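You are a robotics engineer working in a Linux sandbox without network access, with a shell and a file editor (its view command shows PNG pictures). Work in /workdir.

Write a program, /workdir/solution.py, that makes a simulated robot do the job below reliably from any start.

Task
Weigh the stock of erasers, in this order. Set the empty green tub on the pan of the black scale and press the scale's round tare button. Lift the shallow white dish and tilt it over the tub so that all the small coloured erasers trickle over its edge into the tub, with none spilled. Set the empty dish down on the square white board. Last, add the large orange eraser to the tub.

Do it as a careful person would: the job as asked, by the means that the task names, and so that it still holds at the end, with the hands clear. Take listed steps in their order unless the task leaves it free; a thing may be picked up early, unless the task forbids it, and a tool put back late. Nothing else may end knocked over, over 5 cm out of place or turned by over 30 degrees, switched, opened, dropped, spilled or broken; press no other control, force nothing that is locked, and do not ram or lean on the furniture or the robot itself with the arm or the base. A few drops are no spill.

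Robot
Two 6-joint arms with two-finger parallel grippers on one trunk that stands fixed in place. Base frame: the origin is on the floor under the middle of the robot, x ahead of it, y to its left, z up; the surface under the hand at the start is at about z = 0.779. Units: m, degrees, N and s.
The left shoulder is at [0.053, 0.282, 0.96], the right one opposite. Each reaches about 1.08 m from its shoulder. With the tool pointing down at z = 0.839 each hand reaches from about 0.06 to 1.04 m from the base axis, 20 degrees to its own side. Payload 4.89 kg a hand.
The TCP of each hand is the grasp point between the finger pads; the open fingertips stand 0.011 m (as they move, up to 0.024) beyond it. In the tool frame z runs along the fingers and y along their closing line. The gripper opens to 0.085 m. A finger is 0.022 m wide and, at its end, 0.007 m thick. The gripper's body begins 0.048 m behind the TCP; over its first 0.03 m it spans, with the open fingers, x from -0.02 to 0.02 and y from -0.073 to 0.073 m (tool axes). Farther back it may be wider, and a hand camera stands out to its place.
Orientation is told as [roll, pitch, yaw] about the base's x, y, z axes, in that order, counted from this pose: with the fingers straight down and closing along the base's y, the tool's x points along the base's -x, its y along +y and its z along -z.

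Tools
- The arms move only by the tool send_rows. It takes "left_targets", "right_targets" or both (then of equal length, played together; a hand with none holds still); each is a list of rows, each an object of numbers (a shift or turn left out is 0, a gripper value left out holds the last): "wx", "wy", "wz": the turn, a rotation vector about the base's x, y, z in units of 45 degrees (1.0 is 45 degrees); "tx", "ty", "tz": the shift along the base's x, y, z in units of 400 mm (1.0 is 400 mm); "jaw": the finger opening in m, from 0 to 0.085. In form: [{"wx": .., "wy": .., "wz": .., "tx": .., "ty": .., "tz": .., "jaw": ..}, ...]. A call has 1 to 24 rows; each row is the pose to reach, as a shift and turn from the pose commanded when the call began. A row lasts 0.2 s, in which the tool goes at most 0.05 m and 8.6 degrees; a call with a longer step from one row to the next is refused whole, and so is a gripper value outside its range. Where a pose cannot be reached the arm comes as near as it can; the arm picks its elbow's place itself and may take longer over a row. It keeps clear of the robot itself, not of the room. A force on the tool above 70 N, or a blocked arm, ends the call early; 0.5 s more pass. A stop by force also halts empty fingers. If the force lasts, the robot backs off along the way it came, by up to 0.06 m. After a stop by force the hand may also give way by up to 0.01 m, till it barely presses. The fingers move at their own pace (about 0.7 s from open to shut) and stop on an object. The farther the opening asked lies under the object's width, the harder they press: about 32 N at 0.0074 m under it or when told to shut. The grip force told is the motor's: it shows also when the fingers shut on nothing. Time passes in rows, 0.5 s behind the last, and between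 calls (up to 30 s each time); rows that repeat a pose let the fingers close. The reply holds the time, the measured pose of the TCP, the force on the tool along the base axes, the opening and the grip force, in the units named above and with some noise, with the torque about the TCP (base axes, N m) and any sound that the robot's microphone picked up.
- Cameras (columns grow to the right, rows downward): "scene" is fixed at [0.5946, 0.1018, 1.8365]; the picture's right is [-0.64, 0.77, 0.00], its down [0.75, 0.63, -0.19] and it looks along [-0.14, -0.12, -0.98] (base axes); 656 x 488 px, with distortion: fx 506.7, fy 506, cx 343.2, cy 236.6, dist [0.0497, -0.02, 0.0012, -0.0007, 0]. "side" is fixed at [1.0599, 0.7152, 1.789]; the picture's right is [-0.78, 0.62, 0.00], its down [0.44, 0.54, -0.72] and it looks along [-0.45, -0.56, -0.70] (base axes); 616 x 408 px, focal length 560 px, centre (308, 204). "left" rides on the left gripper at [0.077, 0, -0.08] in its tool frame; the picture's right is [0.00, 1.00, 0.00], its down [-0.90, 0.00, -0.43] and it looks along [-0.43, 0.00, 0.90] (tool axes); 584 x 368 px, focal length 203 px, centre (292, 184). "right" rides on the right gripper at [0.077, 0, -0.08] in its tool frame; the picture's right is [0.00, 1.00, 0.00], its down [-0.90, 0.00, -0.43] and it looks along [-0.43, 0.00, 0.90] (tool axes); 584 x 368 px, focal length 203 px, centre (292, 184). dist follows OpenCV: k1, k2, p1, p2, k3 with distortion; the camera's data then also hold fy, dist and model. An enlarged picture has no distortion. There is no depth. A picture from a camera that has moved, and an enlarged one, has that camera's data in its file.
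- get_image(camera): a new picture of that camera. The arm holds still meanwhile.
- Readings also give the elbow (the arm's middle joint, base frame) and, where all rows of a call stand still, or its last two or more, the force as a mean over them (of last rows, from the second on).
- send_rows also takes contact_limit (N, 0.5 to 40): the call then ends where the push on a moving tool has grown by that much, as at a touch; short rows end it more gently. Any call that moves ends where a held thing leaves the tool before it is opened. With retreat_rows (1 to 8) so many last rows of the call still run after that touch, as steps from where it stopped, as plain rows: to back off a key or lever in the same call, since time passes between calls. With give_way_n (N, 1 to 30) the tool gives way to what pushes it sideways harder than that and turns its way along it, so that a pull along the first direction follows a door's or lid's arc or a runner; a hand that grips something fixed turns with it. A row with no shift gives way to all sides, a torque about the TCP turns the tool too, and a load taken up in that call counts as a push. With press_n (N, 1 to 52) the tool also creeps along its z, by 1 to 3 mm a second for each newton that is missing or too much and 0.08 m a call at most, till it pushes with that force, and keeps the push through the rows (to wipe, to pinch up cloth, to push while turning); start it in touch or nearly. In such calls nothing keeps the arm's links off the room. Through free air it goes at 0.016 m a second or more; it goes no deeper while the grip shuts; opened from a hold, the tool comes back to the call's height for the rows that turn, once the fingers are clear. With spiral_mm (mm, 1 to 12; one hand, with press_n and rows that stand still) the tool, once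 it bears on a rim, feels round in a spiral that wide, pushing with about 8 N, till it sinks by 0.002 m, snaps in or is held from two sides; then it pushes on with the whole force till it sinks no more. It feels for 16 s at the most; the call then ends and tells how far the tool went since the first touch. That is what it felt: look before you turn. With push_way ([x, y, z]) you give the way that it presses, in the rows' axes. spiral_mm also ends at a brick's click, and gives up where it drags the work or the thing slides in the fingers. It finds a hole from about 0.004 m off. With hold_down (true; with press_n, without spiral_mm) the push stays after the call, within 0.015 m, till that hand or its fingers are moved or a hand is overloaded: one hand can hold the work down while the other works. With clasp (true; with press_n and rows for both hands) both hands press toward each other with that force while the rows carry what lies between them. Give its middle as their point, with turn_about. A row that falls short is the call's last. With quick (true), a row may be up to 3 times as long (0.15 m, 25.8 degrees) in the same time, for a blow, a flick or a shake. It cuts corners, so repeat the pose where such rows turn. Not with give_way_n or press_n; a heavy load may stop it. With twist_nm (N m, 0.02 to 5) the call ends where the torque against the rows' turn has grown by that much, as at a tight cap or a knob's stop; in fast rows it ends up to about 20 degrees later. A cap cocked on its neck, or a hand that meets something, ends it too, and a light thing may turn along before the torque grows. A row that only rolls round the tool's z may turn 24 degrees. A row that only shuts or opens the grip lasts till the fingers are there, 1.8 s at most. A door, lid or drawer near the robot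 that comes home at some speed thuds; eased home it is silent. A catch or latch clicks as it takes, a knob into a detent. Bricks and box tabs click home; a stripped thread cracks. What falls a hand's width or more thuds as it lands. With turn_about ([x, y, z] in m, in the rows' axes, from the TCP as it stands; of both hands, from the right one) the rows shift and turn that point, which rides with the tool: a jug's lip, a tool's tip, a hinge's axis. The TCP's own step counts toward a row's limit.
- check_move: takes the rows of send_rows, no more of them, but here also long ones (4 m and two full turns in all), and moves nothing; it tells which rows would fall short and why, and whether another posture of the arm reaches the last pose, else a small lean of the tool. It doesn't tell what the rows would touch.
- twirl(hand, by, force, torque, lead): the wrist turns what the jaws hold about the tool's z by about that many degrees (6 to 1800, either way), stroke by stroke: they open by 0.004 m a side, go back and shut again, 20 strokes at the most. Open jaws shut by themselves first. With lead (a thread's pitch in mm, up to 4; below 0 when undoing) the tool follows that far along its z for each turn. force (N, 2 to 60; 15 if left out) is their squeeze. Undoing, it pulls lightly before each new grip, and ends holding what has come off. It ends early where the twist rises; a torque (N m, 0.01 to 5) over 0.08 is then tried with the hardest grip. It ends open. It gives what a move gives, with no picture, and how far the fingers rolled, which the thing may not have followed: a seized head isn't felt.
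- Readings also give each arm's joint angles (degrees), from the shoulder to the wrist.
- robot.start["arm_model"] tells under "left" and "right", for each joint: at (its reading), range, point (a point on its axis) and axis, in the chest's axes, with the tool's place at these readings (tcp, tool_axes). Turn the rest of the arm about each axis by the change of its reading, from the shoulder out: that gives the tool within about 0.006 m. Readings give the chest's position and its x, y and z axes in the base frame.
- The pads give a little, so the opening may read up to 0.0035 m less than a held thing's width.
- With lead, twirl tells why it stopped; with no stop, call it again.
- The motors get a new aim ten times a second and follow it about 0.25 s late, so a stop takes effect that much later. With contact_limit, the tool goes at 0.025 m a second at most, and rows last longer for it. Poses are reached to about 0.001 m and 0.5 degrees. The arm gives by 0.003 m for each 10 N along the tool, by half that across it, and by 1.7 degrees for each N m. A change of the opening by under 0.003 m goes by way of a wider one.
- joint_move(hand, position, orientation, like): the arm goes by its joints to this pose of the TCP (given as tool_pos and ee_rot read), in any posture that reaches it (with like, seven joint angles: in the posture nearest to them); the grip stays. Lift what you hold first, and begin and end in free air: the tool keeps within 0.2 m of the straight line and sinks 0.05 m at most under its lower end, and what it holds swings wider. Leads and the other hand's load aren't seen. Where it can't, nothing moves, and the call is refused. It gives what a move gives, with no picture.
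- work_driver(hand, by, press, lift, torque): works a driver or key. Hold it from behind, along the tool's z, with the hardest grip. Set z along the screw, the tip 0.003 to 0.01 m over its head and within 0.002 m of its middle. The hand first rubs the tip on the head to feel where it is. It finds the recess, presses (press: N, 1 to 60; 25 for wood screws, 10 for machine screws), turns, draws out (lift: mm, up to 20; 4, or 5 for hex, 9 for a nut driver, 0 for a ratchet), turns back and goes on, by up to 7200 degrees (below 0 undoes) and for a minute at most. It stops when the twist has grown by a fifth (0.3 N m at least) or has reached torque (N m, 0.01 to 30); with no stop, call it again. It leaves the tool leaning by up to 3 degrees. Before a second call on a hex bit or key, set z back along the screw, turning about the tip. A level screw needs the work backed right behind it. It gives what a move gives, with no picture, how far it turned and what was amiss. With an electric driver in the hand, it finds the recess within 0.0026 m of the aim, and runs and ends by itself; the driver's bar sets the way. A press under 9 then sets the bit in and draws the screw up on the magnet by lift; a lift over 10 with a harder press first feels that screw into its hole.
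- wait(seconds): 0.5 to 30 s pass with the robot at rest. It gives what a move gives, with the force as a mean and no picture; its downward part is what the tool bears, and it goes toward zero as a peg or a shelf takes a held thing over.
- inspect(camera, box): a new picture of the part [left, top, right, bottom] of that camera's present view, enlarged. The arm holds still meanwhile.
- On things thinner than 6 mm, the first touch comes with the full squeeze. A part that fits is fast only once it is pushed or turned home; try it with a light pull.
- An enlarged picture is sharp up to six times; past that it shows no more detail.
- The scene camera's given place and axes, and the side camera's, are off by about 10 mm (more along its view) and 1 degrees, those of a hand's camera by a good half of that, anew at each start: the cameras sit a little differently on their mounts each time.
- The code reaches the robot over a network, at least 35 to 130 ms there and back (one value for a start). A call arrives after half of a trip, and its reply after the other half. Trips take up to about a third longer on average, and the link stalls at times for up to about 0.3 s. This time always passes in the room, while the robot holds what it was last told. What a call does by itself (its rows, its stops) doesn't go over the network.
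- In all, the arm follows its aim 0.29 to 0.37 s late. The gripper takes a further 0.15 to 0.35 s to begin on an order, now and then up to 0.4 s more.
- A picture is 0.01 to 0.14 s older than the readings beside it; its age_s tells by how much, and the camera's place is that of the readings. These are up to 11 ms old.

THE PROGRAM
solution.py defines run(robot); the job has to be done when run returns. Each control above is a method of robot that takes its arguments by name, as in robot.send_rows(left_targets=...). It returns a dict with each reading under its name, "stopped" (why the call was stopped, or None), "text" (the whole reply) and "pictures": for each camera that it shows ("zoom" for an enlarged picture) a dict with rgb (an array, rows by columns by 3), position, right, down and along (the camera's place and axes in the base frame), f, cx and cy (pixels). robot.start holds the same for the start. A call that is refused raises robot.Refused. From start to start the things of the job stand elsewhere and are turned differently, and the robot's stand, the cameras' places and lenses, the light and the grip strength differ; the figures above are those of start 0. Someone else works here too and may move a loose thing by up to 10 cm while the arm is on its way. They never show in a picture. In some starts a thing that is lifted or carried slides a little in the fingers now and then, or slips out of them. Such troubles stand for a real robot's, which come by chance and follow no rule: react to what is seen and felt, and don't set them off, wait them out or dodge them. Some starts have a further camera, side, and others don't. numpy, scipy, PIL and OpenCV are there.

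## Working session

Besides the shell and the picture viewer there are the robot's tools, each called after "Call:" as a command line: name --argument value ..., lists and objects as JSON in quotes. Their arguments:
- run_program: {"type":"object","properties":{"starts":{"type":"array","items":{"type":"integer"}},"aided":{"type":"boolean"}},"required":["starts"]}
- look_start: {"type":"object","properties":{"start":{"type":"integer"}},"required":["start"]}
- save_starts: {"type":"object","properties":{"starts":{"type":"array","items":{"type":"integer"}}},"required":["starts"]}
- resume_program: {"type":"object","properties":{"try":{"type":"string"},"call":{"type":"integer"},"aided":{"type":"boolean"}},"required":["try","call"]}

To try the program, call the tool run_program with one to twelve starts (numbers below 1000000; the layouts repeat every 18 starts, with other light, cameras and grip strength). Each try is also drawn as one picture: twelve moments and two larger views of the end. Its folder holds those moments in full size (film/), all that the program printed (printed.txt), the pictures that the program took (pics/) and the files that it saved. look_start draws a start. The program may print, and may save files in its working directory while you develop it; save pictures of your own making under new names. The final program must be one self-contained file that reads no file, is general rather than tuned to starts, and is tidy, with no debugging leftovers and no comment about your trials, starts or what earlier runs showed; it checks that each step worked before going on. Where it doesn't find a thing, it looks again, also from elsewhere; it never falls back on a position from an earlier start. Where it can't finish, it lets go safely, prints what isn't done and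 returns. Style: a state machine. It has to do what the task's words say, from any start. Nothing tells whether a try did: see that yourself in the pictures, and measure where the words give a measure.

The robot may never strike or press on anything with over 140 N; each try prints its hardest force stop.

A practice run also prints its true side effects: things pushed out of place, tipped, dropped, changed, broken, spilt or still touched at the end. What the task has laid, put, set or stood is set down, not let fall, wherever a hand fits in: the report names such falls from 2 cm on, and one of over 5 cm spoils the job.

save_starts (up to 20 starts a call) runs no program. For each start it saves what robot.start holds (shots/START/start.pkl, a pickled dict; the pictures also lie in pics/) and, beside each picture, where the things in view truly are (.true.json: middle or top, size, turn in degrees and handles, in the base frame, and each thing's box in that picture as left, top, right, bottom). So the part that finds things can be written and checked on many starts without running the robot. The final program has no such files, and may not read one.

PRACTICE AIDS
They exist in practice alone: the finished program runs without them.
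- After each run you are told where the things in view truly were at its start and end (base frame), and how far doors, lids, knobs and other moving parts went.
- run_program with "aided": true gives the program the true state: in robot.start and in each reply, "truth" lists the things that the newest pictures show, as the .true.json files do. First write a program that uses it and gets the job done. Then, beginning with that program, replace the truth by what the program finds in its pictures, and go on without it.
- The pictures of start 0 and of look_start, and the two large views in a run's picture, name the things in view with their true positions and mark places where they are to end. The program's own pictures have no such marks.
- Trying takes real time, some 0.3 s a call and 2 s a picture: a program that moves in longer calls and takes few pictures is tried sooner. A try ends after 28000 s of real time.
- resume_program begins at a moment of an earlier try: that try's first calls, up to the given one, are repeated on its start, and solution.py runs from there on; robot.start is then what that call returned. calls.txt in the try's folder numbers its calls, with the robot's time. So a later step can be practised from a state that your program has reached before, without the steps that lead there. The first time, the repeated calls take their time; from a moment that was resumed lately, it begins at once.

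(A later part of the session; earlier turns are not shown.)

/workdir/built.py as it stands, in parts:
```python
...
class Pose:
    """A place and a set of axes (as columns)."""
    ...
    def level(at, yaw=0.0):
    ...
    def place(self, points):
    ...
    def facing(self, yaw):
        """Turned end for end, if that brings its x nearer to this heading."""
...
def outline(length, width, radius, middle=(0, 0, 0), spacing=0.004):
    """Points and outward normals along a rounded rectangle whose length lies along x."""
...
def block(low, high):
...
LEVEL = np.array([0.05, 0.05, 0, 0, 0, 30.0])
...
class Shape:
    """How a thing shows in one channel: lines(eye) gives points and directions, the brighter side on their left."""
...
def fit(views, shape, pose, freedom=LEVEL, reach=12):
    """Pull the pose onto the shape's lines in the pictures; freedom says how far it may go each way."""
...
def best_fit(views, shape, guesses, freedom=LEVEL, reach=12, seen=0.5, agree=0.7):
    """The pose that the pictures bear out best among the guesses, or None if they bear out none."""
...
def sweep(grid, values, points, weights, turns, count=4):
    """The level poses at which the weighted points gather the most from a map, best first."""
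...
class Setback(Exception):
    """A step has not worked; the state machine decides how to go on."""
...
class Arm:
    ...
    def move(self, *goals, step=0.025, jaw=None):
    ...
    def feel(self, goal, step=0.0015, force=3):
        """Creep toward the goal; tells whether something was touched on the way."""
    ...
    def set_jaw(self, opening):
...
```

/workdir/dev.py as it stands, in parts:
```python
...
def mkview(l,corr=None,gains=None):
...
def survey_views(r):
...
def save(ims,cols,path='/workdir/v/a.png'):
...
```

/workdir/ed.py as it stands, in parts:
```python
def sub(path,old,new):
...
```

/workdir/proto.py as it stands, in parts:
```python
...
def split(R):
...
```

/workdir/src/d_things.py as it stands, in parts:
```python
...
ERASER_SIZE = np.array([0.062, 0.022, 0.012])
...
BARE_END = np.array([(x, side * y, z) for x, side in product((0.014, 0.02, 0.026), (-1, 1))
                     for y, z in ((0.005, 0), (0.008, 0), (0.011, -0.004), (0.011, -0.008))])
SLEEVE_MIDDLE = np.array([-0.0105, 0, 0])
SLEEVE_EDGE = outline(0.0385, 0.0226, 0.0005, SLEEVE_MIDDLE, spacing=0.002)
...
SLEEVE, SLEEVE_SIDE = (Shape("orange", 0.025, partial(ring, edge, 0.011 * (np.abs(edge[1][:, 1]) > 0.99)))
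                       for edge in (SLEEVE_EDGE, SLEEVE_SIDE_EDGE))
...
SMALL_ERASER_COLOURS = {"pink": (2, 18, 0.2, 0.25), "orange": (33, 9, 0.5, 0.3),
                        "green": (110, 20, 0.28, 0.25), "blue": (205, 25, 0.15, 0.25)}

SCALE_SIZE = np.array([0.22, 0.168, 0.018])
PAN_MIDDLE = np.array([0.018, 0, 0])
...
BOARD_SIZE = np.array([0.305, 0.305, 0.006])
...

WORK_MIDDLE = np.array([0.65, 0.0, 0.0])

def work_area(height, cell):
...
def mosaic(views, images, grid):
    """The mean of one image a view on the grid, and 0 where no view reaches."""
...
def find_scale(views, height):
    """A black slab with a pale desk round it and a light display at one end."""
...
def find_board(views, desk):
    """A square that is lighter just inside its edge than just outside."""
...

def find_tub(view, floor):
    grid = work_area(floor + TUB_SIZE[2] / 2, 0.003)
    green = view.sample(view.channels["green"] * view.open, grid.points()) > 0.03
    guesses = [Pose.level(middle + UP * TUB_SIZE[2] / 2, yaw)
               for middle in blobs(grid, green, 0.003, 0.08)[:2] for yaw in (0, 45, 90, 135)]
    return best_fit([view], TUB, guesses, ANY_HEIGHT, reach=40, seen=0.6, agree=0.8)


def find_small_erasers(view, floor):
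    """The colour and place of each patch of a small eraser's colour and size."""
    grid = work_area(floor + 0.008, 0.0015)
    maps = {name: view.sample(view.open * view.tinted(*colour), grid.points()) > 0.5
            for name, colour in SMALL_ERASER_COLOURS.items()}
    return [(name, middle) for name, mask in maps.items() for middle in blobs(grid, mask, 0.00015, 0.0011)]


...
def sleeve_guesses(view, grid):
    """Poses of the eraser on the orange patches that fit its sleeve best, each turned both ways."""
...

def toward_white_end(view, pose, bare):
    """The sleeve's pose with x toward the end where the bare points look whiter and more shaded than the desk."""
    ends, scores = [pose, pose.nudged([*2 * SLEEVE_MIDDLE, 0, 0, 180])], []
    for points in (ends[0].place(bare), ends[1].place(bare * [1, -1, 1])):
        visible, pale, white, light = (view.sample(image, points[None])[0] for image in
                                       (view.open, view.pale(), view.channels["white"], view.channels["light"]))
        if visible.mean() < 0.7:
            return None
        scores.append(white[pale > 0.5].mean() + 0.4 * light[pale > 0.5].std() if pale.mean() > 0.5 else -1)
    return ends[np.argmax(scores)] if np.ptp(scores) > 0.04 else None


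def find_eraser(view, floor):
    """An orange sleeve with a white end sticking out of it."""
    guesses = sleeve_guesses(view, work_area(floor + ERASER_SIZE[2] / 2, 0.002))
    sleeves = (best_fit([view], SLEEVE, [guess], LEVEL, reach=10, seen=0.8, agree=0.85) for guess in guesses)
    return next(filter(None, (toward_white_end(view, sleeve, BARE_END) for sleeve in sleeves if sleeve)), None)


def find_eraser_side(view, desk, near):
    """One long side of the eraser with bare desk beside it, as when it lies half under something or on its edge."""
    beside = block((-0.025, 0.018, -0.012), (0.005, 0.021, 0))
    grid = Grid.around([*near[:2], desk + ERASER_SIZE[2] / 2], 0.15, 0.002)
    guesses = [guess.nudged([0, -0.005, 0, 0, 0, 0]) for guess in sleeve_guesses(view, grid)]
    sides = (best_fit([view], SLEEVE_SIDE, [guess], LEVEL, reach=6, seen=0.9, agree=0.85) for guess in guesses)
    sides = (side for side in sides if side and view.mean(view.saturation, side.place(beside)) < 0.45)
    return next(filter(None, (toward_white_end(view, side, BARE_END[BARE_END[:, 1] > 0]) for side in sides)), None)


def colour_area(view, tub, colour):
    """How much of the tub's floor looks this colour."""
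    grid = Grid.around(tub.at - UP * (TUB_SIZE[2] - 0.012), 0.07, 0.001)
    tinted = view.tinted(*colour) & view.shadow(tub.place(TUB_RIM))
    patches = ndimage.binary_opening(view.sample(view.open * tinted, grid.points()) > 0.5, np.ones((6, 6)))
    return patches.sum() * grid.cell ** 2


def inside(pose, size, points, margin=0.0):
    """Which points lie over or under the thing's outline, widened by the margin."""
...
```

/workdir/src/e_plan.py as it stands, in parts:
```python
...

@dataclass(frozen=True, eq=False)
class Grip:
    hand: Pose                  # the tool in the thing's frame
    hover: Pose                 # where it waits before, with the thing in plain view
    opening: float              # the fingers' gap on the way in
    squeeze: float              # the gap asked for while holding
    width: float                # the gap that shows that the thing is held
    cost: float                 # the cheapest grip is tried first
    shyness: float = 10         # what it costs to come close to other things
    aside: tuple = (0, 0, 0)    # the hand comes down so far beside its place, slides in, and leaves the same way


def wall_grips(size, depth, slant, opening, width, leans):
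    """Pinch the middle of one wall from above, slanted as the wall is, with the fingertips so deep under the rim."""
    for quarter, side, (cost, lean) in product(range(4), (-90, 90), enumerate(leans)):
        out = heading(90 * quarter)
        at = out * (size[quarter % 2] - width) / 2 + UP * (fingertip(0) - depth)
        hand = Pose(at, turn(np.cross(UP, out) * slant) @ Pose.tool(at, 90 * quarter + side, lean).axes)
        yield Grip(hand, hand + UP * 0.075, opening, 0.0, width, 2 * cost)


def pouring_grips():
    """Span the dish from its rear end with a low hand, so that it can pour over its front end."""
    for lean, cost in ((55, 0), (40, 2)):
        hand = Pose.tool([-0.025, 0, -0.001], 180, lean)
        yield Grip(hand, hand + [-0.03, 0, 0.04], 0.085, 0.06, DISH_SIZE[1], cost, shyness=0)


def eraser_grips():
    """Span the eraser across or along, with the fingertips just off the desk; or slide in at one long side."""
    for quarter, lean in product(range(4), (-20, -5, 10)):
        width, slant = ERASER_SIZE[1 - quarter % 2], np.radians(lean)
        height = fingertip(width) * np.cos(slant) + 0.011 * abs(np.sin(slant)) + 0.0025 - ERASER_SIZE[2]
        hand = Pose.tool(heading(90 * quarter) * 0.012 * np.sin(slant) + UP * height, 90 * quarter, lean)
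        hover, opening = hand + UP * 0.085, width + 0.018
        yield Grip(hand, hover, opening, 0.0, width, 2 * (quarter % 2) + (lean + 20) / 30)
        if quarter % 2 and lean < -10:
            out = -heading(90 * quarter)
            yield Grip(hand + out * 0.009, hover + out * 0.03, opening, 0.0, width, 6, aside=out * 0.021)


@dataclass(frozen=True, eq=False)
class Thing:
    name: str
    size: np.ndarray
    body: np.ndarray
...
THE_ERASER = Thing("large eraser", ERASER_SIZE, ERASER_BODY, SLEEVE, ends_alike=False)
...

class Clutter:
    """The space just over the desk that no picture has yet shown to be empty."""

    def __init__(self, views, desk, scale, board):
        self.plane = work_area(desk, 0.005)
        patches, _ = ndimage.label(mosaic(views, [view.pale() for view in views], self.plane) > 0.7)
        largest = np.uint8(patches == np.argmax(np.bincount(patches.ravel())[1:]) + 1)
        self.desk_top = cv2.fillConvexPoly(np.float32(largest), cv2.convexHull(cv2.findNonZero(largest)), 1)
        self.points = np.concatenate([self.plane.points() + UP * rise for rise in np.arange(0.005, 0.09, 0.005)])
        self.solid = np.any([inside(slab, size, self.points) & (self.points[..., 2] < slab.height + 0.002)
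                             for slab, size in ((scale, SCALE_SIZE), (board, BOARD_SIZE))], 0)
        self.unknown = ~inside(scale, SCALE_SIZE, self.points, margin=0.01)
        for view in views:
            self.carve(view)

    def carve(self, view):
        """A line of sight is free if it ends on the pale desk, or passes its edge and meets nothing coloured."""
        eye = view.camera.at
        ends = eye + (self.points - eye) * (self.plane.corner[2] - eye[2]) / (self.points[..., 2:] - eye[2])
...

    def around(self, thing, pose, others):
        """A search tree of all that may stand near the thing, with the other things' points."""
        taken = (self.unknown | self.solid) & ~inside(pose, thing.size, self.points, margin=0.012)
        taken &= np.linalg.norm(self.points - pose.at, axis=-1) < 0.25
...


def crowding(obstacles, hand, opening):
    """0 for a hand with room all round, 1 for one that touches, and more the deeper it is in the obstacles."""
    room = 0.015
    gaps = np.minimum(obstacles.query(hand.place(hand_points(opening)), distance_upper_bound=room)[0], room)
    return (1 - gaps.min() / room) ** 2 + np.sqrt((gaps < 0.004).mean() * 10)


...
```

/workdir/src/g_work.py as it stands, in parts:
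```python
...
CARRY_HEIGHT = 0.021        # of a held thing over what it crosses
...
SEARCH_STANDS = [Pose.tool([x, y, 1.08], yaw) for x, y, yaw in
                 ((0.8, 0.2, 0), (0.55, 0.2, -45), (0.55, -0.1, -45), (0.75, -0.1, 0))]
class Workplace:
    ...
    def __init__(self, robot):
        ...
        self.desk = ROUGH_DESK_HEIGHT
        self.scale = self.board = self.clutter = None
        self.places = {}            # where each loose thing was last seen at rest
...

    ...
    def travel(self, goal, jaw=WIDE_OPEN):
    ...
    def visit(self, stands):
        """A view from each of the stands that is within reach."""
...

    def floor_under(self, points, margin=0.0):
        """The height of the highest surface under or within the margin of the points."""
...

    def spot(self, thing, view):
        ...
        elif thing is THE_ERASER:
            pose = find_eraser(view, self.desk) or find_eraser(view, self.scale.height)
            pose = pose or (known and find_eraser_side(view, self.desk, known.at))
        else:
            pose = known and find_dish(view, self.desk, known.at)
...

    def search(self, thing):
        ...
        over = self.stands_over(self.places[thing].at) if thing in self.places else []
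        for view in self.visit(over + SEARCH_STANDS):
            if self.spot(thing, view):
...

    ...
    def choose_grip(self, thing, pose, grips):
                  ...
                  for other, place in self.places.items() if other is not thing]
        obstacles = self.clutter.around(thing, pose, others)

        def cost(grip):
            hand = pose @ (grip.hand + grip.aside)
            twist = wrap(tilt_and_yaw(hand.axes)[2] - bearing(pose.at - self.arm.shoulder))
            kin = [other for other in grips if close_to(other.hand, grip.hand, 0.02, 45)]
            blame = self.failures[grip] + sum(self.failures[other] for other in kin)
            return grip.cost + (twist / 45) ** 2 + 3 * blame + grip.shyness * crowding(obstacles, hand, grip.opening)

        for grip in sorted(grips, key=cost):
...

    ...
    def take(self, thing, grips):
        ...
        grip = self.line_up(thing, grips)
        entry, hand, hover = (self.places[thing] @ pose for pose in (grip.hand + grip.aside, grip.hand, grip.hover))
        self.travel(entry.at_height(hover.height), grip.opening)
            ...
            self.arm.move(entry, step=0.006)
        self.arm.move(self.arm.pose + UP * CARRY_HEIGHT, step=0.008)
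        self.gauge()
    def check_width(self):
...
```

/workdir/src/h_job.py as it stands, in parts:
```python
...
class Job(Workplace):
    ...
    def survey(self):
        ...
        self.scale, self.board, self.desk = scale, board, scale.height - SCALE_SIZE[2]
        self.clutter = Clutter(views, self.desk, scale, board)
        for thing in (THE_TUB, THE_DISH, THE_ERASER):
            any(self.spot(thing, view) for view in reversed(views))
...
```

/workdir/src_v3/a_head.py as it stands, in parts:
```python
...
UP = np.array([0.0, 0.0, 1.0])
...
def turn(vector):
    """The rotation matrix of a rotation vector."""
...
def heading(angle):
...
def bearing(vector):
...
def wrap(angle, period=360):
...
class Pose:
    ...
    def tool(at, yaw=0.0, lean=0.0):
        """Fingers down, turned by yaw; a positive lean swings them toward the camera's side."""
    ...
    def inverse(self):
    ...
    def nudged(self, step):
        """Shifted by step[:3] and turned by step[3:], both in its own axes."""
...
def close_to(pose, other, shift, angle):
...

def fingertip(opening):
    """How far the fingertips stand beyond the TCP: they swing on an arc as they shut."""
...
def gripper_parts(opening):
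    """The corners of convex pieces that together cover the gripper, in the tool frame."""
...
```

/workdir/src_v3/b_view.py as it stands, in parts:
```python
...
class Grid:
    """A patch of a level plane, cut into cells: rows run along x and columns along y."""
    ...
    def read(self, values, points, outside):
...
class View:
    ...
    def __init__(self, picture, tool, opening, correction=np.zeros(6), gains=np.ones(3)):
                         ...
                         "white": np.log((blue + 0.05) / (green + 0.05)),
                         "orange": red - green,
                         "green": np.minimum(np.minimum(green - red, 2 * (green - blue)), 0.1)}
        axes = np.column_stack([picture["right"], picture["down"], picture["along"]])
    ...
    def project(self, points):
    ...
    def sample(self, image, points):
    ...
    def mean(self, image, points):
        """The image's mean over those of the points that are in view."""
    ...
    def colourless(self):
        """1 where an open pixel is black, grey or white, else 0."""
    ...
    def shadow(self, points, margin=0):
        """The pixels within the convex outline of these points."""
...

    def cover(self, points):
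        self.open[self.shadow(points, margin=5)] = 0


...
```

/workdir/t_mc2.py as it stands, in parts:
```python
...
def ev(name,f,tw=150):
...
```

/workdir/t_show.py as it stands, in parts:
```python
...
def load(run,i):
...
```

```bash
cd /workdir && cat >> t_mc2.py <<'E'
print()
L3=(-20,-5,10)
ev('roll+slack',lambda g:g['lean'] in L3 and not g['shift'])
ev('roll+slack+alongshift',lambda g:g['lean'] in L3 and abs(g['shift'])<0.01)
ev('roll+narrow+alongshift',lambda g:g['lean'] in L3 and abs(g['shift'])<0.01 and g['slack']<0.015)
ev('roll+narrow+shift',lambda g:g['lean'] in L3 and g['slack']<0.015)
ev('roll+narrow+shift, leans -20,10',lambda g:g['lean'] in (-20,10) and g['slack']<0.015)
ev('roll+narrow+shift, leans -35,-20,10',lambda g:g['lean'] in (-35,-20,10) and g['slack']<0.015)
E
python t_mc2.py | tail -6
cat > t_tray.py <<'E'
from dev import *
import glob
ims=[]
for r in ('019_start402','019_start408','019_start410','014_start202','013_start25','014_start323'):
    L,V,m,g=survey_views('runs/'+r)
    for i in (2,6):
        v=V[i]; red,green,blue=cv2.split(v.rgb); ch=np.log((red+0.05)/(blue+0.05))
        ims.append(v.rgb if i==2 else np.clip(np.log((red+0.05)/(green+0.05))*2,0,1))
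save([cv2.resize(i,None,fx=0.75,fy=0.75,interpolation=cv2.INTER_AREA) for i in ims],4)
E
python t_tray.py
```

```text
roll+slack                         n= 48 home>=3mm 18/18  moved: >=6mm 0.81 >=3mm 0.83 >=0 0.84 >=-8 0.90
roll+slack+alongshift              n= 72 home>=3mm 18/18  moved: >=6mm 0.83 >=3mm 0.85 >=0 0.86 >=-8 0.94
roll+narrow+alongshift             n= 36 home>=3mm 18/18  moved: >=6mm 0.83 >=3mm 0.85 >=0 0.86 >=-8 0.93
roll+narrow+shift                  n= 72 home>=3mm 18/18  moved: >=6mm 0.85 >=3mm 0.87 >=0 0.88 >=-8 0.95
roll+narrow+shift, leans -20,10    n= 48 home>=3mm 18/18  moved: >=6mm 0.85 >=3mm 0.87 >=0 0.88 >=-8 0.95
roll+narrow+shift, leans -35,-20,10 n= 72 home>=3mm 18/18  moved: >=6mm 0.86 >=3mm 0.87 >=0 0.88 >=-8 0.97
```

View /workdir/v/a.png

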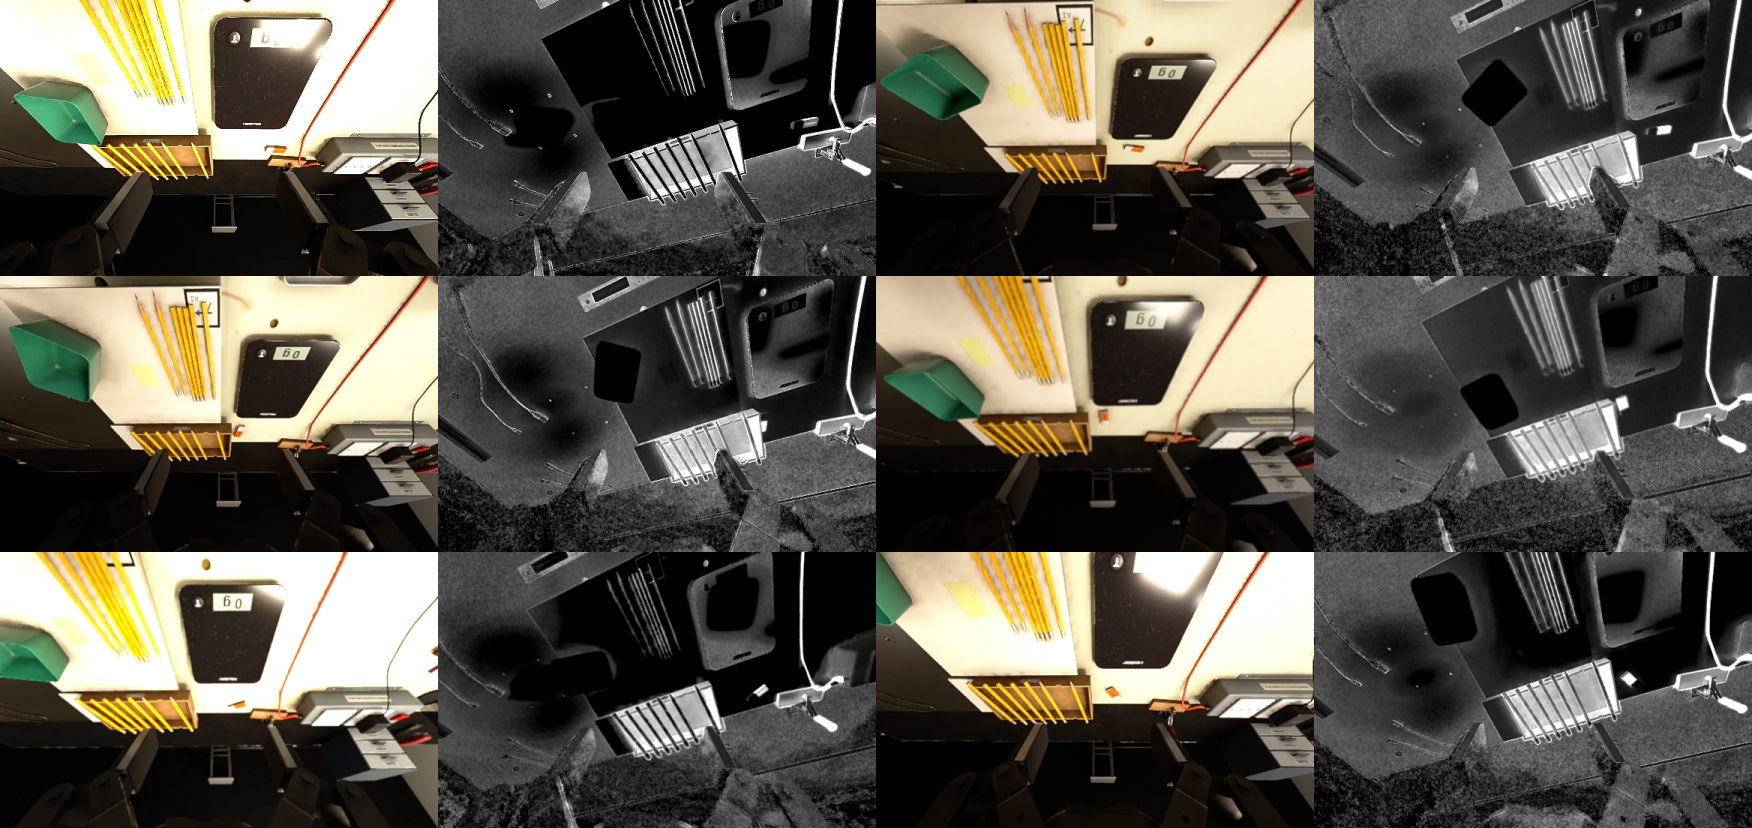

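```bash
cd /workdir && python - <<'E'
from ed import sub
sub('src/b_view.py','''                         "orange": red - green,
''','''                         "brown": np.log((red + 0.05) / (blue + 0.05)),
                         "orange": red - green,
''')
sub('src/d_things.py','''WORK_MIDDLE = ''','''TRAY_SIZE = np.array([0.279, 0.15, 0.035])
TRAY_BODY = block(TRAY_SIZE * [-0.5, -0.5, -1], TRAY_SIZE * [0.5, 0.5, 0])
TRAY = Shape("brown", 0.05, partial(silhouette, TRAY_BODY))

WORK_MIDDLE = ''')
sub('src/d_things.py','''def find_tub(view, floor):''','''def find_tray(views, board):
    """The brown pencil tray at the board's level. One end overhangs the desk, so a thing can get under it."""
    grid = work_area(board.height + TRAY_SIZE[2], 0.004)
    brown = mosaic(views, [np.float32(view.channels["brown"] > 0.7) for view in views], grid)
    border, body = (outline(*TRAY_SIZE[:2] + margin, 0.001)[0] for margin in (0.05, -0.02))
    weights = np.r_[-np.ones(len(border)), np.ones(len(body))]
    guesses = sweep(grid, brown, np.r_[border, body], weights, range(0, 180, 3))
    return best_fit(views, TRAY, guesses, LEVEL, reach=8, seen=0.3, agree=0.5)


def find_tub(view, floor):''')
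E
./build.sh final; cat > t_tray.py <<'E'
from dev import *
import glob,time
from multiprocessing import Pool
def job(r):
    L=pickle.load(open(r+'/log.pkl','rb'))
    if len(L)<9 or L[0]['tag']!='survey' or 'start' not in r or r[5:8] in('017','018'): return None
    L,V,m,g=survey_views(r)
    sc=next(t['centre'] for l in L for t in l['truth'] if t['name']=='kitchen scale'); off=np.array(sc)-[0.64,0.18,0.769]
    T=Pose.level(off+[0.839,-0.0535,0.82],-89)
    s=find_scale(V,0.779); b=find_board(V,s.height-0.018)
    t0=time.time(); p=find_tray(V,b); t0=time.time()-t0
    if p is None: return (r[5:],)+(np.nan,)*7
    p=p.facing(-89); mt=fit(V,TRAY,p,LEVEL,3)
    return (r[5:],*((p.at-T.at)*1000),p.yaw+89,mt.seen,mt.agree,t0)
O=[o for o in Pool(2).map(job,sorted(glob.glob('runs/009*')+glob.glob('runs/01*'))) if o]
A=np.array([o[1:] for o in O]); print(len(A),np.isnan(A[:,0]).sum()); print(np.round(np.nanpercentile(A,[0,5,50,95,100],axis=0),2))
print([o[0] for o in O if np.isnan(o[1]) or np.abs(o[1:3]).max()>3])
E
export OMP_NUM_THREADS=1 OPENBLAS_NUM_THREADS=1; python t_tray.py
cat > /tmp/t3.py <<'E'
import sys; sys.path.insert(0,'/workdir')
from dev import *
ims=[]
for r,i,off in (('019_start408',34,(.1,.05,0)),('019_start410',29,(.1,.05,0)),('019_start410',34,(.1,.05,0)),('017_start202',9,(.05,0,0))):
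    L=pickle.load(open('runs/'+r+'/log.pkl','rb')); v=mkview(L[i]); T=Pose.level(np.add(off,[0.839,-0.0535,0.82]),-89)
    im=cv2.resize((v.rgb*255).astype(np.uint8),None,fx=1.5,fy=1.5,interpolation=cv2.INTER_CUBIC)
    for a in TRAY_BODY:
        for b in TRAY_BODY:
            if (a!=b).sum()==1:
                for x in v.project(T.place(np.linspace(a,b,25))): cv2.circle(im,tuple(int(z) for z in (x+0.5)*1.5),1,(0,255,255),-1)
    ims.append(im)
save(ims,2)
E
python /tmp/t3.py
```

```text
1372 solution.py
43 0
[[-1.3  -5.98 -1.22 -0.5   0.52  0.76  0.76]
 [-1.22 -5.19 -1.03 -0.48  0.54  0.79  0.8 ]
 [ 0.   -2.82  0.14 -0.33  0.62  0.86  0.97]
 [ 1.   -0.63  1.26 -0.09  0.7   0.92  1.13]
 [ 1.22 -0.54  1.41  0.04  0.73  0.93  1.19]]
['009_start24', '009_start27', '009_start28', '013_start222', '013_start24', '013_start240', '014_start202', '014_start204', '014_start315', '014_start317', '014_start318', '014_start323', '015_start330', '015_start333', '016_start202', '016_start317', '016_start323', '019_start404', '019_start407', '019_start408', '019_start410']
```

View /workdir/v/a.png

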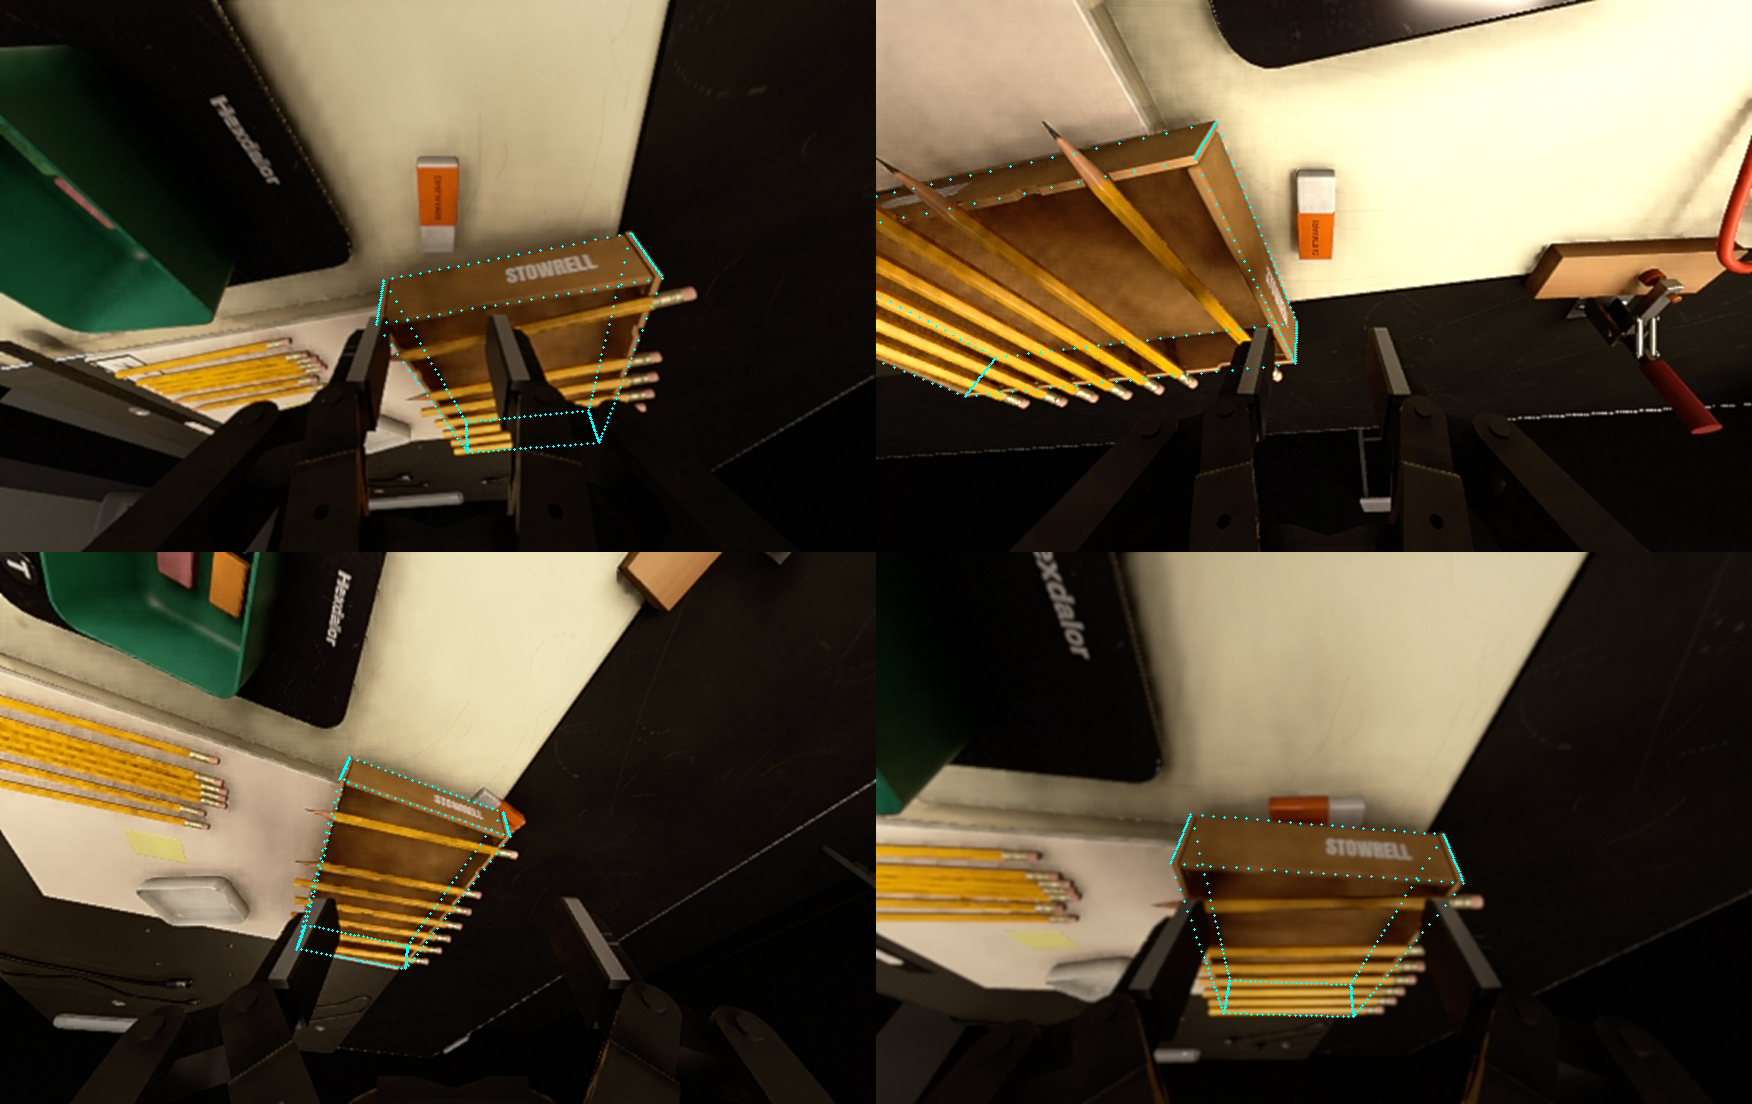

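```bash
cd /workdir && python - <<'E'
from ed import sub
sub('src/b_view.py','''"brown": np.log((red + 0.05) / (blue + 0.05)),''','''"brown": np.clip(red - 1.5 * blue, -0.1, 0.15),''')
sub('src/d_things.py','''Shape("brown", 0.05,''','''Shape("brown", 0.01,''')
sub('src/d_things.py','''view.channels["brown"] > 0.7''','''view.channels["brown"] > 0.05''')
sub('t_tray.py','''    return (r[5:],*((p.at''','''    e=[]; q=p
    for l in L:
        if l['tag']=='add_eraser' and not l['held']:
            q=best_fit([mkview(l,m,g)],TRAY,[q],np.array([0.003,0.003,0,0,0,1]),reach=5,seen=0.3,agree=0.6) or q
            e.append((q.place([-0.1395,0,0])-T.place([-0.1395,0,0]))[1]*1000)
    t0=e[1] if len(e)>1 else np.nan
    return (r[5:],*((p.at''')
E
./build.sh final; export OMP_NUM_THREADS=1 OPENBLAS_NUM_THREADS=1; python t_tray.py
```

```text
1372 solution.py
43 0
[[-1.6  -1.81 -1.22 -0.34  0.53  0.77 -1.17]
 [-1.27 -1.75 -1.03 -0.28  0.54  0.8  -0.93]
 [-0.47 -0.25  0.14 -0.12  0.63  0.89  0.24]
 [ 0.84  0.73  1.26 -0.01  0.7   0.94  2.29]
 [ 0.94  0.91  1.41  0.08  0.73  0.96  2.5 ]]
[]
```

```bash
cd /workdir && python - <<'E'
from ed import sub
sub('src/a_head.py','''def fingertip(opening):''','''def filled(size, spacing=0.003):
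    """Points all through a box whose origin is in the middle of its top."""
    steps = [np.linspace(-side / 2, side / 2, round(side / spacing) + 1) for side in size]
    return np.stack(np.meshgrid(*steps), -1).reshape(-1, 3) - UP * size[2] / 2


def fingertip(opening):''')
sub('src/b_view.py','''    def cover(self, points):
        self.open[self.shadow(points, margin=5)] = 0
''','''    def cover(self, points, margin=5):
        self.open[self.shadow(points, margin)] = 0
''')
# grips
sub('src/e_plan.py','''    opening: float              # the fingers' gap on the way in
''','''    entry: Pose                 # where its straight way in begins
    opening: float              # the fingers' gap on the way in
''')
sub('src/e_plan.py','''    shyness: float = 10         # what it costs to come close to other things
    aside: tuple = (0, 0, 0)    # the hand comes down so far beside its place, slides in, and leaves the same way
''','''    shyness: float              # what it costs to come close to other things
''')
sub('src/e_plan.py','''yield Grip(hand, hand + UP * 0.075, opening, 0.0, width, 2 * cost)''','''yield Grip(hand, hand + UP * 0.075, hand + UP * 0.075, opening, 0.0, width, 2 * cost, shyness=10)''')
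sub('src/e_plan.py','''yield Grip(hand, hand + [-0.03, 0, 0.04], 0.085,''','''yield Grip(hand, hand + [-0.03, 0, 0.04], hand + UP * 0.04, 0.085,''')
s=open('src/e_plan.py').read()
a=s.index('def eraser_grips():'); b=s.index('@dataclass(frozen=True, eq=False)\nclass Thing')
s=s[:a]+'''def eraser_grips():
    """Span the eraser with the fingertips just off the desk: across it, also rolled, or along it, also by one side."""
    for quarter, lean, variant in product(range(4), (-20, -5, 10), (0, -1, 1)):
        along, ahead = quarter % 2, heading(90 * quarter)
        roll, shift = (0, 0.009 * variant) if along else (10 * variant, 0)
        width = ERASER_SIZE[1 - along]
        opening = width + 0.012
        hand = Pose(np.zeros(3), turn(ahead * roll) @ Pose.tool(np.zeros(3), 90 * quarter, lean).axes)
        between_pads = hand.place(UP * (fingertip(width) - 0.008)) * [1, 1, 0]
        lowest = min(hand.place(np.concatenate(gripper_parts(gap)))[:, 2].min() for gap in (width, opening))
        hand += ahead * shift - between_pads + UP * (0.0025 - ERASER_SIZE[2] - lowest)
        cost = 2 * along + (lean + 20) / 30 + 3 * abs(variant)
        yield Grip(hand, hand.nudged([-0.02, 0, -0.09, 0, 0, 0]), hand.nudged([0, 0, -0.075, 0, 0, 0]),
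                   opening, 0.0, width, cost, shyness=20)


'''+s[b:]
a=s.index('class Clutter:'); b=s.index('    def carve(self')
s=s[:a]+'''class Clutter:
    """The fixed things, and the space just over the desk that no picture has yet shown to be empty."""

    def __init__(self, views, desk, slabs):
        self.plane = work_area(desk, 0.005)
        patches, _ = ndimage.label(mosaic(views, [view.pale() for view in views], self.plane) > 0.7)
        largest = np.uint8(patches == np.argmax(np.bincount(patches.ravel())[1:]) + 1)
        self.desk_top = cv2.fillConvexPoly(np.float32(largest), cv2.convexHull(cv2.findNonZero(largest)), 1)
        self.solid = np.concatenate([slab.place(filled(size)) for slab, size in slabs])
        self.points = np.concatenate([self.plane.points() + UP * rise for rise in np.arange(0.005, 0.09, 0.005)])
        self.unknown = ~np.any([inside(slab, size, self.points, margin=0.015) for slab, size in slabs], 0)
        for view in views:
            self.carve(view)

'''+s[b:]
a=s.index('        taken = (self.unknown'); b=s.index('def crowding')
s=s[:a]+'''        unknown = self.points[self.unknown]
        points = np.concatenate([unknown[~inside(pose, thing.size, unknown, margin=0.012)], self.solid, *others])
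        return cKDTree(points[np.linalg.norm(points - pose.at, axis=1) < 0.25])


'''+s[b:]
s=s.replace('np.sqrt((gaps < 0.004).mean() * 10)','np.sqrt((gaps < 0.003).mean() * 20)')
open('src/e_plan.py','w').write(s)
# workplace
sub('src/g_work.py','''self.scale = self.board = self.clutter = None''','''self.scale = self.board = self.tray = self.clutter = None''')
sub('src/g_work.py','''    def floor_under(''','''    def stands_by_tray(self):
        """Hand poses from which the camera looks in under the tray's end."""
        ends = [self.tray.place([TRAY_SIZE[0] / 2 + 0.04, side, 0.08]) for side in (0.02, -0.03)] if self.tray else []
        return [Pose.tool(end, wrap(self.tray.yaw + 180), -25) for end in ends]

    def way_out(self, thing, pose):
        """The shift along the desk that brings the thing out from under the tray."""
        body, margin = pose.place(thing.body), np.array([0.012, 0.03])
        if not (self.tray and pose.height < self.board.height and inside(self.tray, TRAY_SIZE, body, margin).any()):
            return np.zeros(3)
        return self.tray.axes[:, 0] * (TRAY_SIZE[0] / 2 + margin[0] - self.tray.inverse().place(body)[:, 0].min())

    def floor_under(''')
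sub('src/g_work.py','''            pose = find_eraser(view, self.desk) or find_eraser(view, self.scale.height)
            pose = pose or (known and find_eraser_side(view, self.desk, known.at))
''','''            if self.tray:
                view.cover(self.tray.place(TRAY_BODY), margin=1)
            pose = find_eraser(view, self.desk) or find_eraser(view, self.scale.height)
            pose = pose or (known and find_eraser_part(view, self.desk, known.at))
''')
sub('src/g_work.py','''        for view in self.visit(over + SEARCH_STANDS):''','''        for view in self.visit(over + (self.stands_by_tray() if thing is THE_ERASER else []) + SEARCH_STANDS):''')
sub('src/g_work.py','''        obstacles = self.clutter.around(thing, pose, others)

        def cost(grip):
            hand = pose @ (grip.hand + grip.aside)
''','''        obstacles, out = self.clutter.around(thing, pose, others), self.way_out(thing, pose)

        def cost(grip):
            hand = pose @ grip.hand
''')
sub('src/g_work.py','''            kin = [other for other in grips if close_to(other.hand, grip.hand, 0.02, 45)]
            blame = self.failures[grip] + sum(self.failures[other] for other in kin)
            return grip.cost + (twist / 45) ** 2 + 3 * blame + grip.shyness * crowding(obstacles, hand, grip.opening)
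''','''            kin = [other for other in self.failures if close_to(other.hand, grip.hand, 0.02, 45)]
            blame = self.failures[grip] + sum(self.failures[other] for other in kin)
            crowded = max(crowding(obstacles, hand + shift, grip.opening) for shift in (0, out))
            return grip.cost + (twist / 45) ** 2 + 3 * blame + grip.shyness * crowded
''')
s=open('src/g_work.py').read()
a=s.index('        entry, hand, hover = '); b=s.index('        self.arm.move(self.arm.pose + UP * CARRY_HEIGHT, step=0.008)')
s=s[:a]+'''        hand, out = self.places[thing] @ grip.hand, self.way_out(thing, self.places[thing])
        self.travel(self.places[thing] @ grip.entry, grip.opening)
        self.failures[grip] += 1
        if self.arm.feel(hand, step=0.004, force=4) and self.arm.pose.height > hand.height + 0.004:
            raise Setback(f"the fingers met something on the way down to the {thing.name}")
        self.held, self.grip, self.in_hand = thing, grip, grip.hand.inverse()
        self.arm.set_jaw(grip.squeeze)
        self.check_width()
        self.failures.clear()
        if out.any():
            self.arm.feel(self.arm.pose + out + UP * 0.004, step=0.004, force=6)
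'''+s[b:]
open('src/g_work.py','w').write(s)
sub('src/h_job.py','''        self.clutter = Clutter(views, self.desk, scale, board)
''','''        tray = find_tray(views, board)
        self.tray = tray and tray.facing(bearing(scale.at - tray.at))
        slabs = [(scale, SCALE_SIZE), (board, np.r_[BOARD_SIZE[:2], board.height - self.desk]), (tray, TRAY_SIZE)]
        self.clutter = Clutter(views, self.desk, [(slab, size) for slab, size in slabs if slab])
''')
# partial eraser
s=open('src/d_things.py').read()
a=s.index('def toward_white_end'); b=s.index('def find_eraser(view')
s=s[:a]+'''def whiteness(view, points, hidden=None):
    """How white and shaded the points look, or the value for hidden ones."""
    visible, pale, white, light = (view.sample(image, points[None])[0] for image in
                                   (view.open, view.pale(), view.channels["white"], view.channels["light"]))
    if visible.mean() < (0.7 if hidden is None else 0.35):
        return hidden
    return white[pale > 0.5].mean() + 0.4 * light[pale > 0.5].std() if (pale > 0.5).sum() > visible.sum() / 2 else -1


def toward_white_end(view, pose, bare=BARE_END, hidden=None):
    """The sleeve's pose with x toward the end where the bare points look whiter and more shaded than the desk."""
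    ends = [pose, pose.nudged([*2 * SLEEVE_MIDDLE, 0, 0, 180])]
    scores = [whiteness(view, end.place(bare * [1, side, 1]), hidden) for end, side in zip(ends, (1, -1))]
    return ends[np.argmax(scores)] if None not in scores and np.ptp(scores) > 0.04 else None


'''+s[b:]
s=s.replace('toward_white_end(view, sleeve, BARE_END) for','toward_white_end(view, sleeve) for')
a=s.index('def find_eraser_side'); b=s.index('def colour_area')
s=s[:a]+'''def find_eraser_part(view, desk, near):
    """An eraser near the given place that is partly hidden, or shows only one long side as when it lies on edge."""
    guesses = sleeve_guesses(view, Grid.around([*near[:2], desk + ERASER_SIZE[2] / 2], 0.15, 0.002))
    kinds = ((SLEEVE, 0.0, 0.4, BARE_END), (SLEEVE_SIDE, -0.005, 0.9, BARE_END[BARE_END[:, 1] > 0]))
    for (shape, inset, seen, bare), guess in product(kinds, guesses):
        pose = best_fit([view], shape, [guess.nudged([0, inset, 0, 0, 0, 0])], LEVEL, reach=6, seen=seen, agree=0.85)
        beside = pose and pose.place(BESIDE_SLEEVE)
        if pose and view.mean(view.pale() + view.colourless() > 0, beside) > 0.8:
            pose = toward_white_end(view, pose, bare, hidden=whiteness(view, beside, hidden=-1) + 0.06)
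            if pose:
                return pose
    return None


'''+s[b:]
s=s.replace('''SLEEVE_MIDDLE = np''','''BESIDE_SLEEVE = block((-0.025, 0.018, -0.012), (0.005, 0.021, -0.008))
SLEEVE_MIDDLE = np''')
open('src/d_things.py','w').write(s)
E
grep -n "def tinted" -A4 src/b_view.py
```

```text
70:    def tinted(self, hue, spread, saturation, value):
71-        """The pixels of about this hue that are at least so saturated and so light."""
72-        return (np.abs(wrap(self.hue - hue)) < spread) & (self.saturation > saturation) & (self.value > value)
73-
74-    def pale(self):
```

Call:
save_starts --starts '[500,501,502,503,504,505,506,507,508,509,510,511,512,513,514,515,516,517,518,519]'

```text
shots/500: start.pkl, pics/000_scene.true.json, pics/000_right.true.json, pics/000_left.true.json, pics/000_side.true.json
shots/501: start.pkl, pics/000_scene.true.json, pics/000_right.true.json, pics/000_left.true.json, pics/000_side.true.json
shots/502: start.pkl, pics/000_scene.true.json, pics/000_right.true.json, pics/000_left.true.json, pics/000_side.true.json
shots/503: start.pkl, pics/000_scene.true.json, pics/000_right.true.json, pics/000_left.true.json, pics/000_side.true.json
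shots/504: start.pkl, pics/000_scene.true.json, pics/000_right.true.json, pics/000_left.true.json, pics/000_side.true.json
shots/505: start.pkl, pics/000_scene.true.json, pics/000_right.true.json, pics/000_left.true.json, pics/000_side.true.json
shots/506: start.pkl, pics/000_scene.true.json, pics/000_right.true.json, pics/000_left.true.json, pics/000_side.true.json
shots/507: start.pkl, pics/000_scene.true.json, pics/000_right.true.json, pics/000_left.true.json, pics/000_side.true.json
shots/508: start.pkl, pics/000_scene.true.json, pics/000_right.true.json, pics/000_left.true.json, pics/000_side.true.json
shots/509: start.pkl, pics/000_scene.true.json, pics/000_right.true.json, pics/000_left.true.json, pics/000_side.true.json
shots/510: start.pkl, pics/000_scene.true.json, pics/000_right.true.json, pics/000_left.true.json, pics/000_side.true.json
shots/511: start.pkl, pics/000_scene.true.json, pics/000_right.true.json, pics/000_left.true.json, pics/000_side.true.json
shots/512: start.pkl, pics/000_scene.true.json, pics/000_right.true.json, pics/000_left.true.json, pics/000_side.true.json
shots/513: start.pkl, pics/000_scene.true.json, pics/000_right.true.json, pics/000_left.true.json, pics/000_side.true.json
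shots/514: start.pkl, pics/000_scene.true.json, pics/000_right.true.json, pics/000_left.true.json, pics/000_side.true.json
shots/515: start.pkl, pics/000_scene.true.json, pics/000_right.true.json, pics/000_left.true.json, pics/000_side.true.json
shots/516: start.pkl, pics/000_scene.true.json, pics/000_right.true.json, pics/000_left.true.json, pics/000_side.true.json
shots/517: start.pkl, pics/000_scene.true.json, pics/000_right.true.json, pics/000_left.true.json, pics/000_side.true.json
shots/518: start.pkl, pics/000_scene.true.json, pics/000_right.true.json, pics/000_left.true.json, pics/000_side.true.json
shots/519: start.pkl, pics/000_scene.true.json, pics/000_right.true.json, pics/000_left.true.json, pics/000_side.true.json
```

```bash
cd /workdir && python - <<'E'
from ed import sub
sub('src/d_things.py','''"blue": (205, 25, 0.15, 0.25)}
''','''"blue": (205, 25, 0.15, 0.25)}
BLEACHED_COLOURS = {"pale green": (105, 25, 0.12, 0.9), "pale blue": (200, 30, 0.05, 0.9)}
''')
sub('src/d_things.py','''            for name, colour in SMALL_ERASER_COLOURS.items()}''','''            for name, colour in (SMALL_ERASER_COLOURS | BLEACHED_COLOURS).items()}''')
E
./build.sh final; export OMP_NUM_THREADS=1 OPENBLAS_NUM_THREADS=1; python t_bright.py | head -3; python t_dish.py 019_ 013_ 014_start316; cat t_er.py | head -30
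```

```text
1406 solution.py
118
p75 low [(500, 0.6), (506, 0.6), (248, 0.62), (205, 0.62)] median 0.73 high [(17, 0.84), (102, 0.88), (234, 0.88), (240, 0.88), (204, 0.89), (25, 0.94)]
clip low [(219, 0.0), (3, 0.0), (248, 0.0), (251, 0.0)] median 0.0 high [(509, 0.0), (233, 0.0), (234, 0.0), (4, 0.0), (11, 0.0), (25, 0.01)]
126 time 1.0794391821301172
0 0.2 30 found 30 pct [[0.4, 0.4, 0.7, 0.1, 0.8], [1.2, 1.2, 1.3, 0.4, 1.1], [1.3, 1.3, 1.8, 0.5, 1.1]]
0.2 0.33 39 found 39 pct [[0.5, 0.5, 1.0, 0.1, 1.3], [1.2, 1.4, 2.3, 0.7, 2.7], [19.9, 3.5, 41.6, 1.0, 3.2]]
0.33 0.45 57 found 47 pct [[0.4, 0.4, 0.9, 0.2, 1.4], [1.5, 1.5, 3.8, 0.4, 2.9], [3.4, 2.4, 4.8, 1.7, 17.0]]
[('start402', 1, np.float64(0.36)), ('start402', 17, np.float64(0.38)), ('start402', 20, np.float64(0.38)), ('start402', 23, np.float64(0.38)), ('start402', 26, np.float64(0.38)), ('start402', 29, np.float64(0.38)), ('start402', 32, np.float64(0.37)), ('start402', 35, np.float64(0.37)), ('start402', 38, np.float64(0.38)), ('start402', 41, np.float64(0.38))]
from t_show import *
from multiprocessing import Pool
def job(r):
    L=pickle.load(open(r+'/log.pkl','rb')); raw=[mkview(l,np.zeros(6),np.ones(3)) for l in L[:7]]; g=white_balance(raw)
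    if len(L)<8: return []
    m=L[7]['mount']; out=[]; last=None
    for i,l in enumerate(L[:48]):
        t=tr(l,'eraser')
        if t and t['centre'][2]<0.768: last=truth(l,'large eraser')
        if l['held'] or last is None or (i>6 and l['tag'] not in('add_eraser','check_tub')): continue
        v=mkview(l,m,g); p=truth(l,'large eraser') or last
        seen=(v.sample(v.open,p.place(ERASER_BODY)[None])>0.9).mean(); t0=time.time()
        q=find_eraser(v,0.76) or find_eraser(v,0.778); kind=1
        if q is None: q=find_eraser_side(v,0.76,last.at); kind=2
        e=[np.nan]*3 if q is None else [*(q.at-p.at)[:2]*1000,wrap(q.yaw-p.yaw)]
        out.append((r[5:],i,l['tag'],seen*(p.height<0.775),np.linalg.norm(p.at-v.camera.at),kind if q else 0,time.time()-t0,*e))
    return out
R=sorted(glob.glob('runs/009*')+glob.glob('runs/01*'))
if len(sys.argv)>1: R=[r for r in R if any(a in r for a in sys.argv[1:])]
O=sum(Pool(2).map(job,R),[]); A=np.array([o[3:] for o in O]); print(len(A),'time',A[:,3].mean())
for tag in('survey','add_eraser','check_tub'):
    k=np.array([o[2]==tag for o in O])&(A[:,0]>0.99); print(tag,k.sum(),'none/whole/side',np.bincount(A[k,2].astype(int),minlength=3))
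for kind in(1,2): print(kind,np.round(np.nanpercentile(np.abs(A[A[:,2]==kind,4:]),[50,95],axis=0),1).tolist())
print('bad',[(o[0][9:],o[1],o[5],np.round(o[7:]).tolist()) for o in O if np.hypot(*o[7:9])>6 or abs(o[9])>12][:25])
print('miss',[(o[0][9:],o[1]) for o in O if o[5]==0 and o[3]>0.99 and o[2]=='add_eraser'])
print('202',[(o[1],o[5],np.round(o[7:]).tolist()) for o in O if '202' in o[0] and o[1]>29 and o[5]])
```

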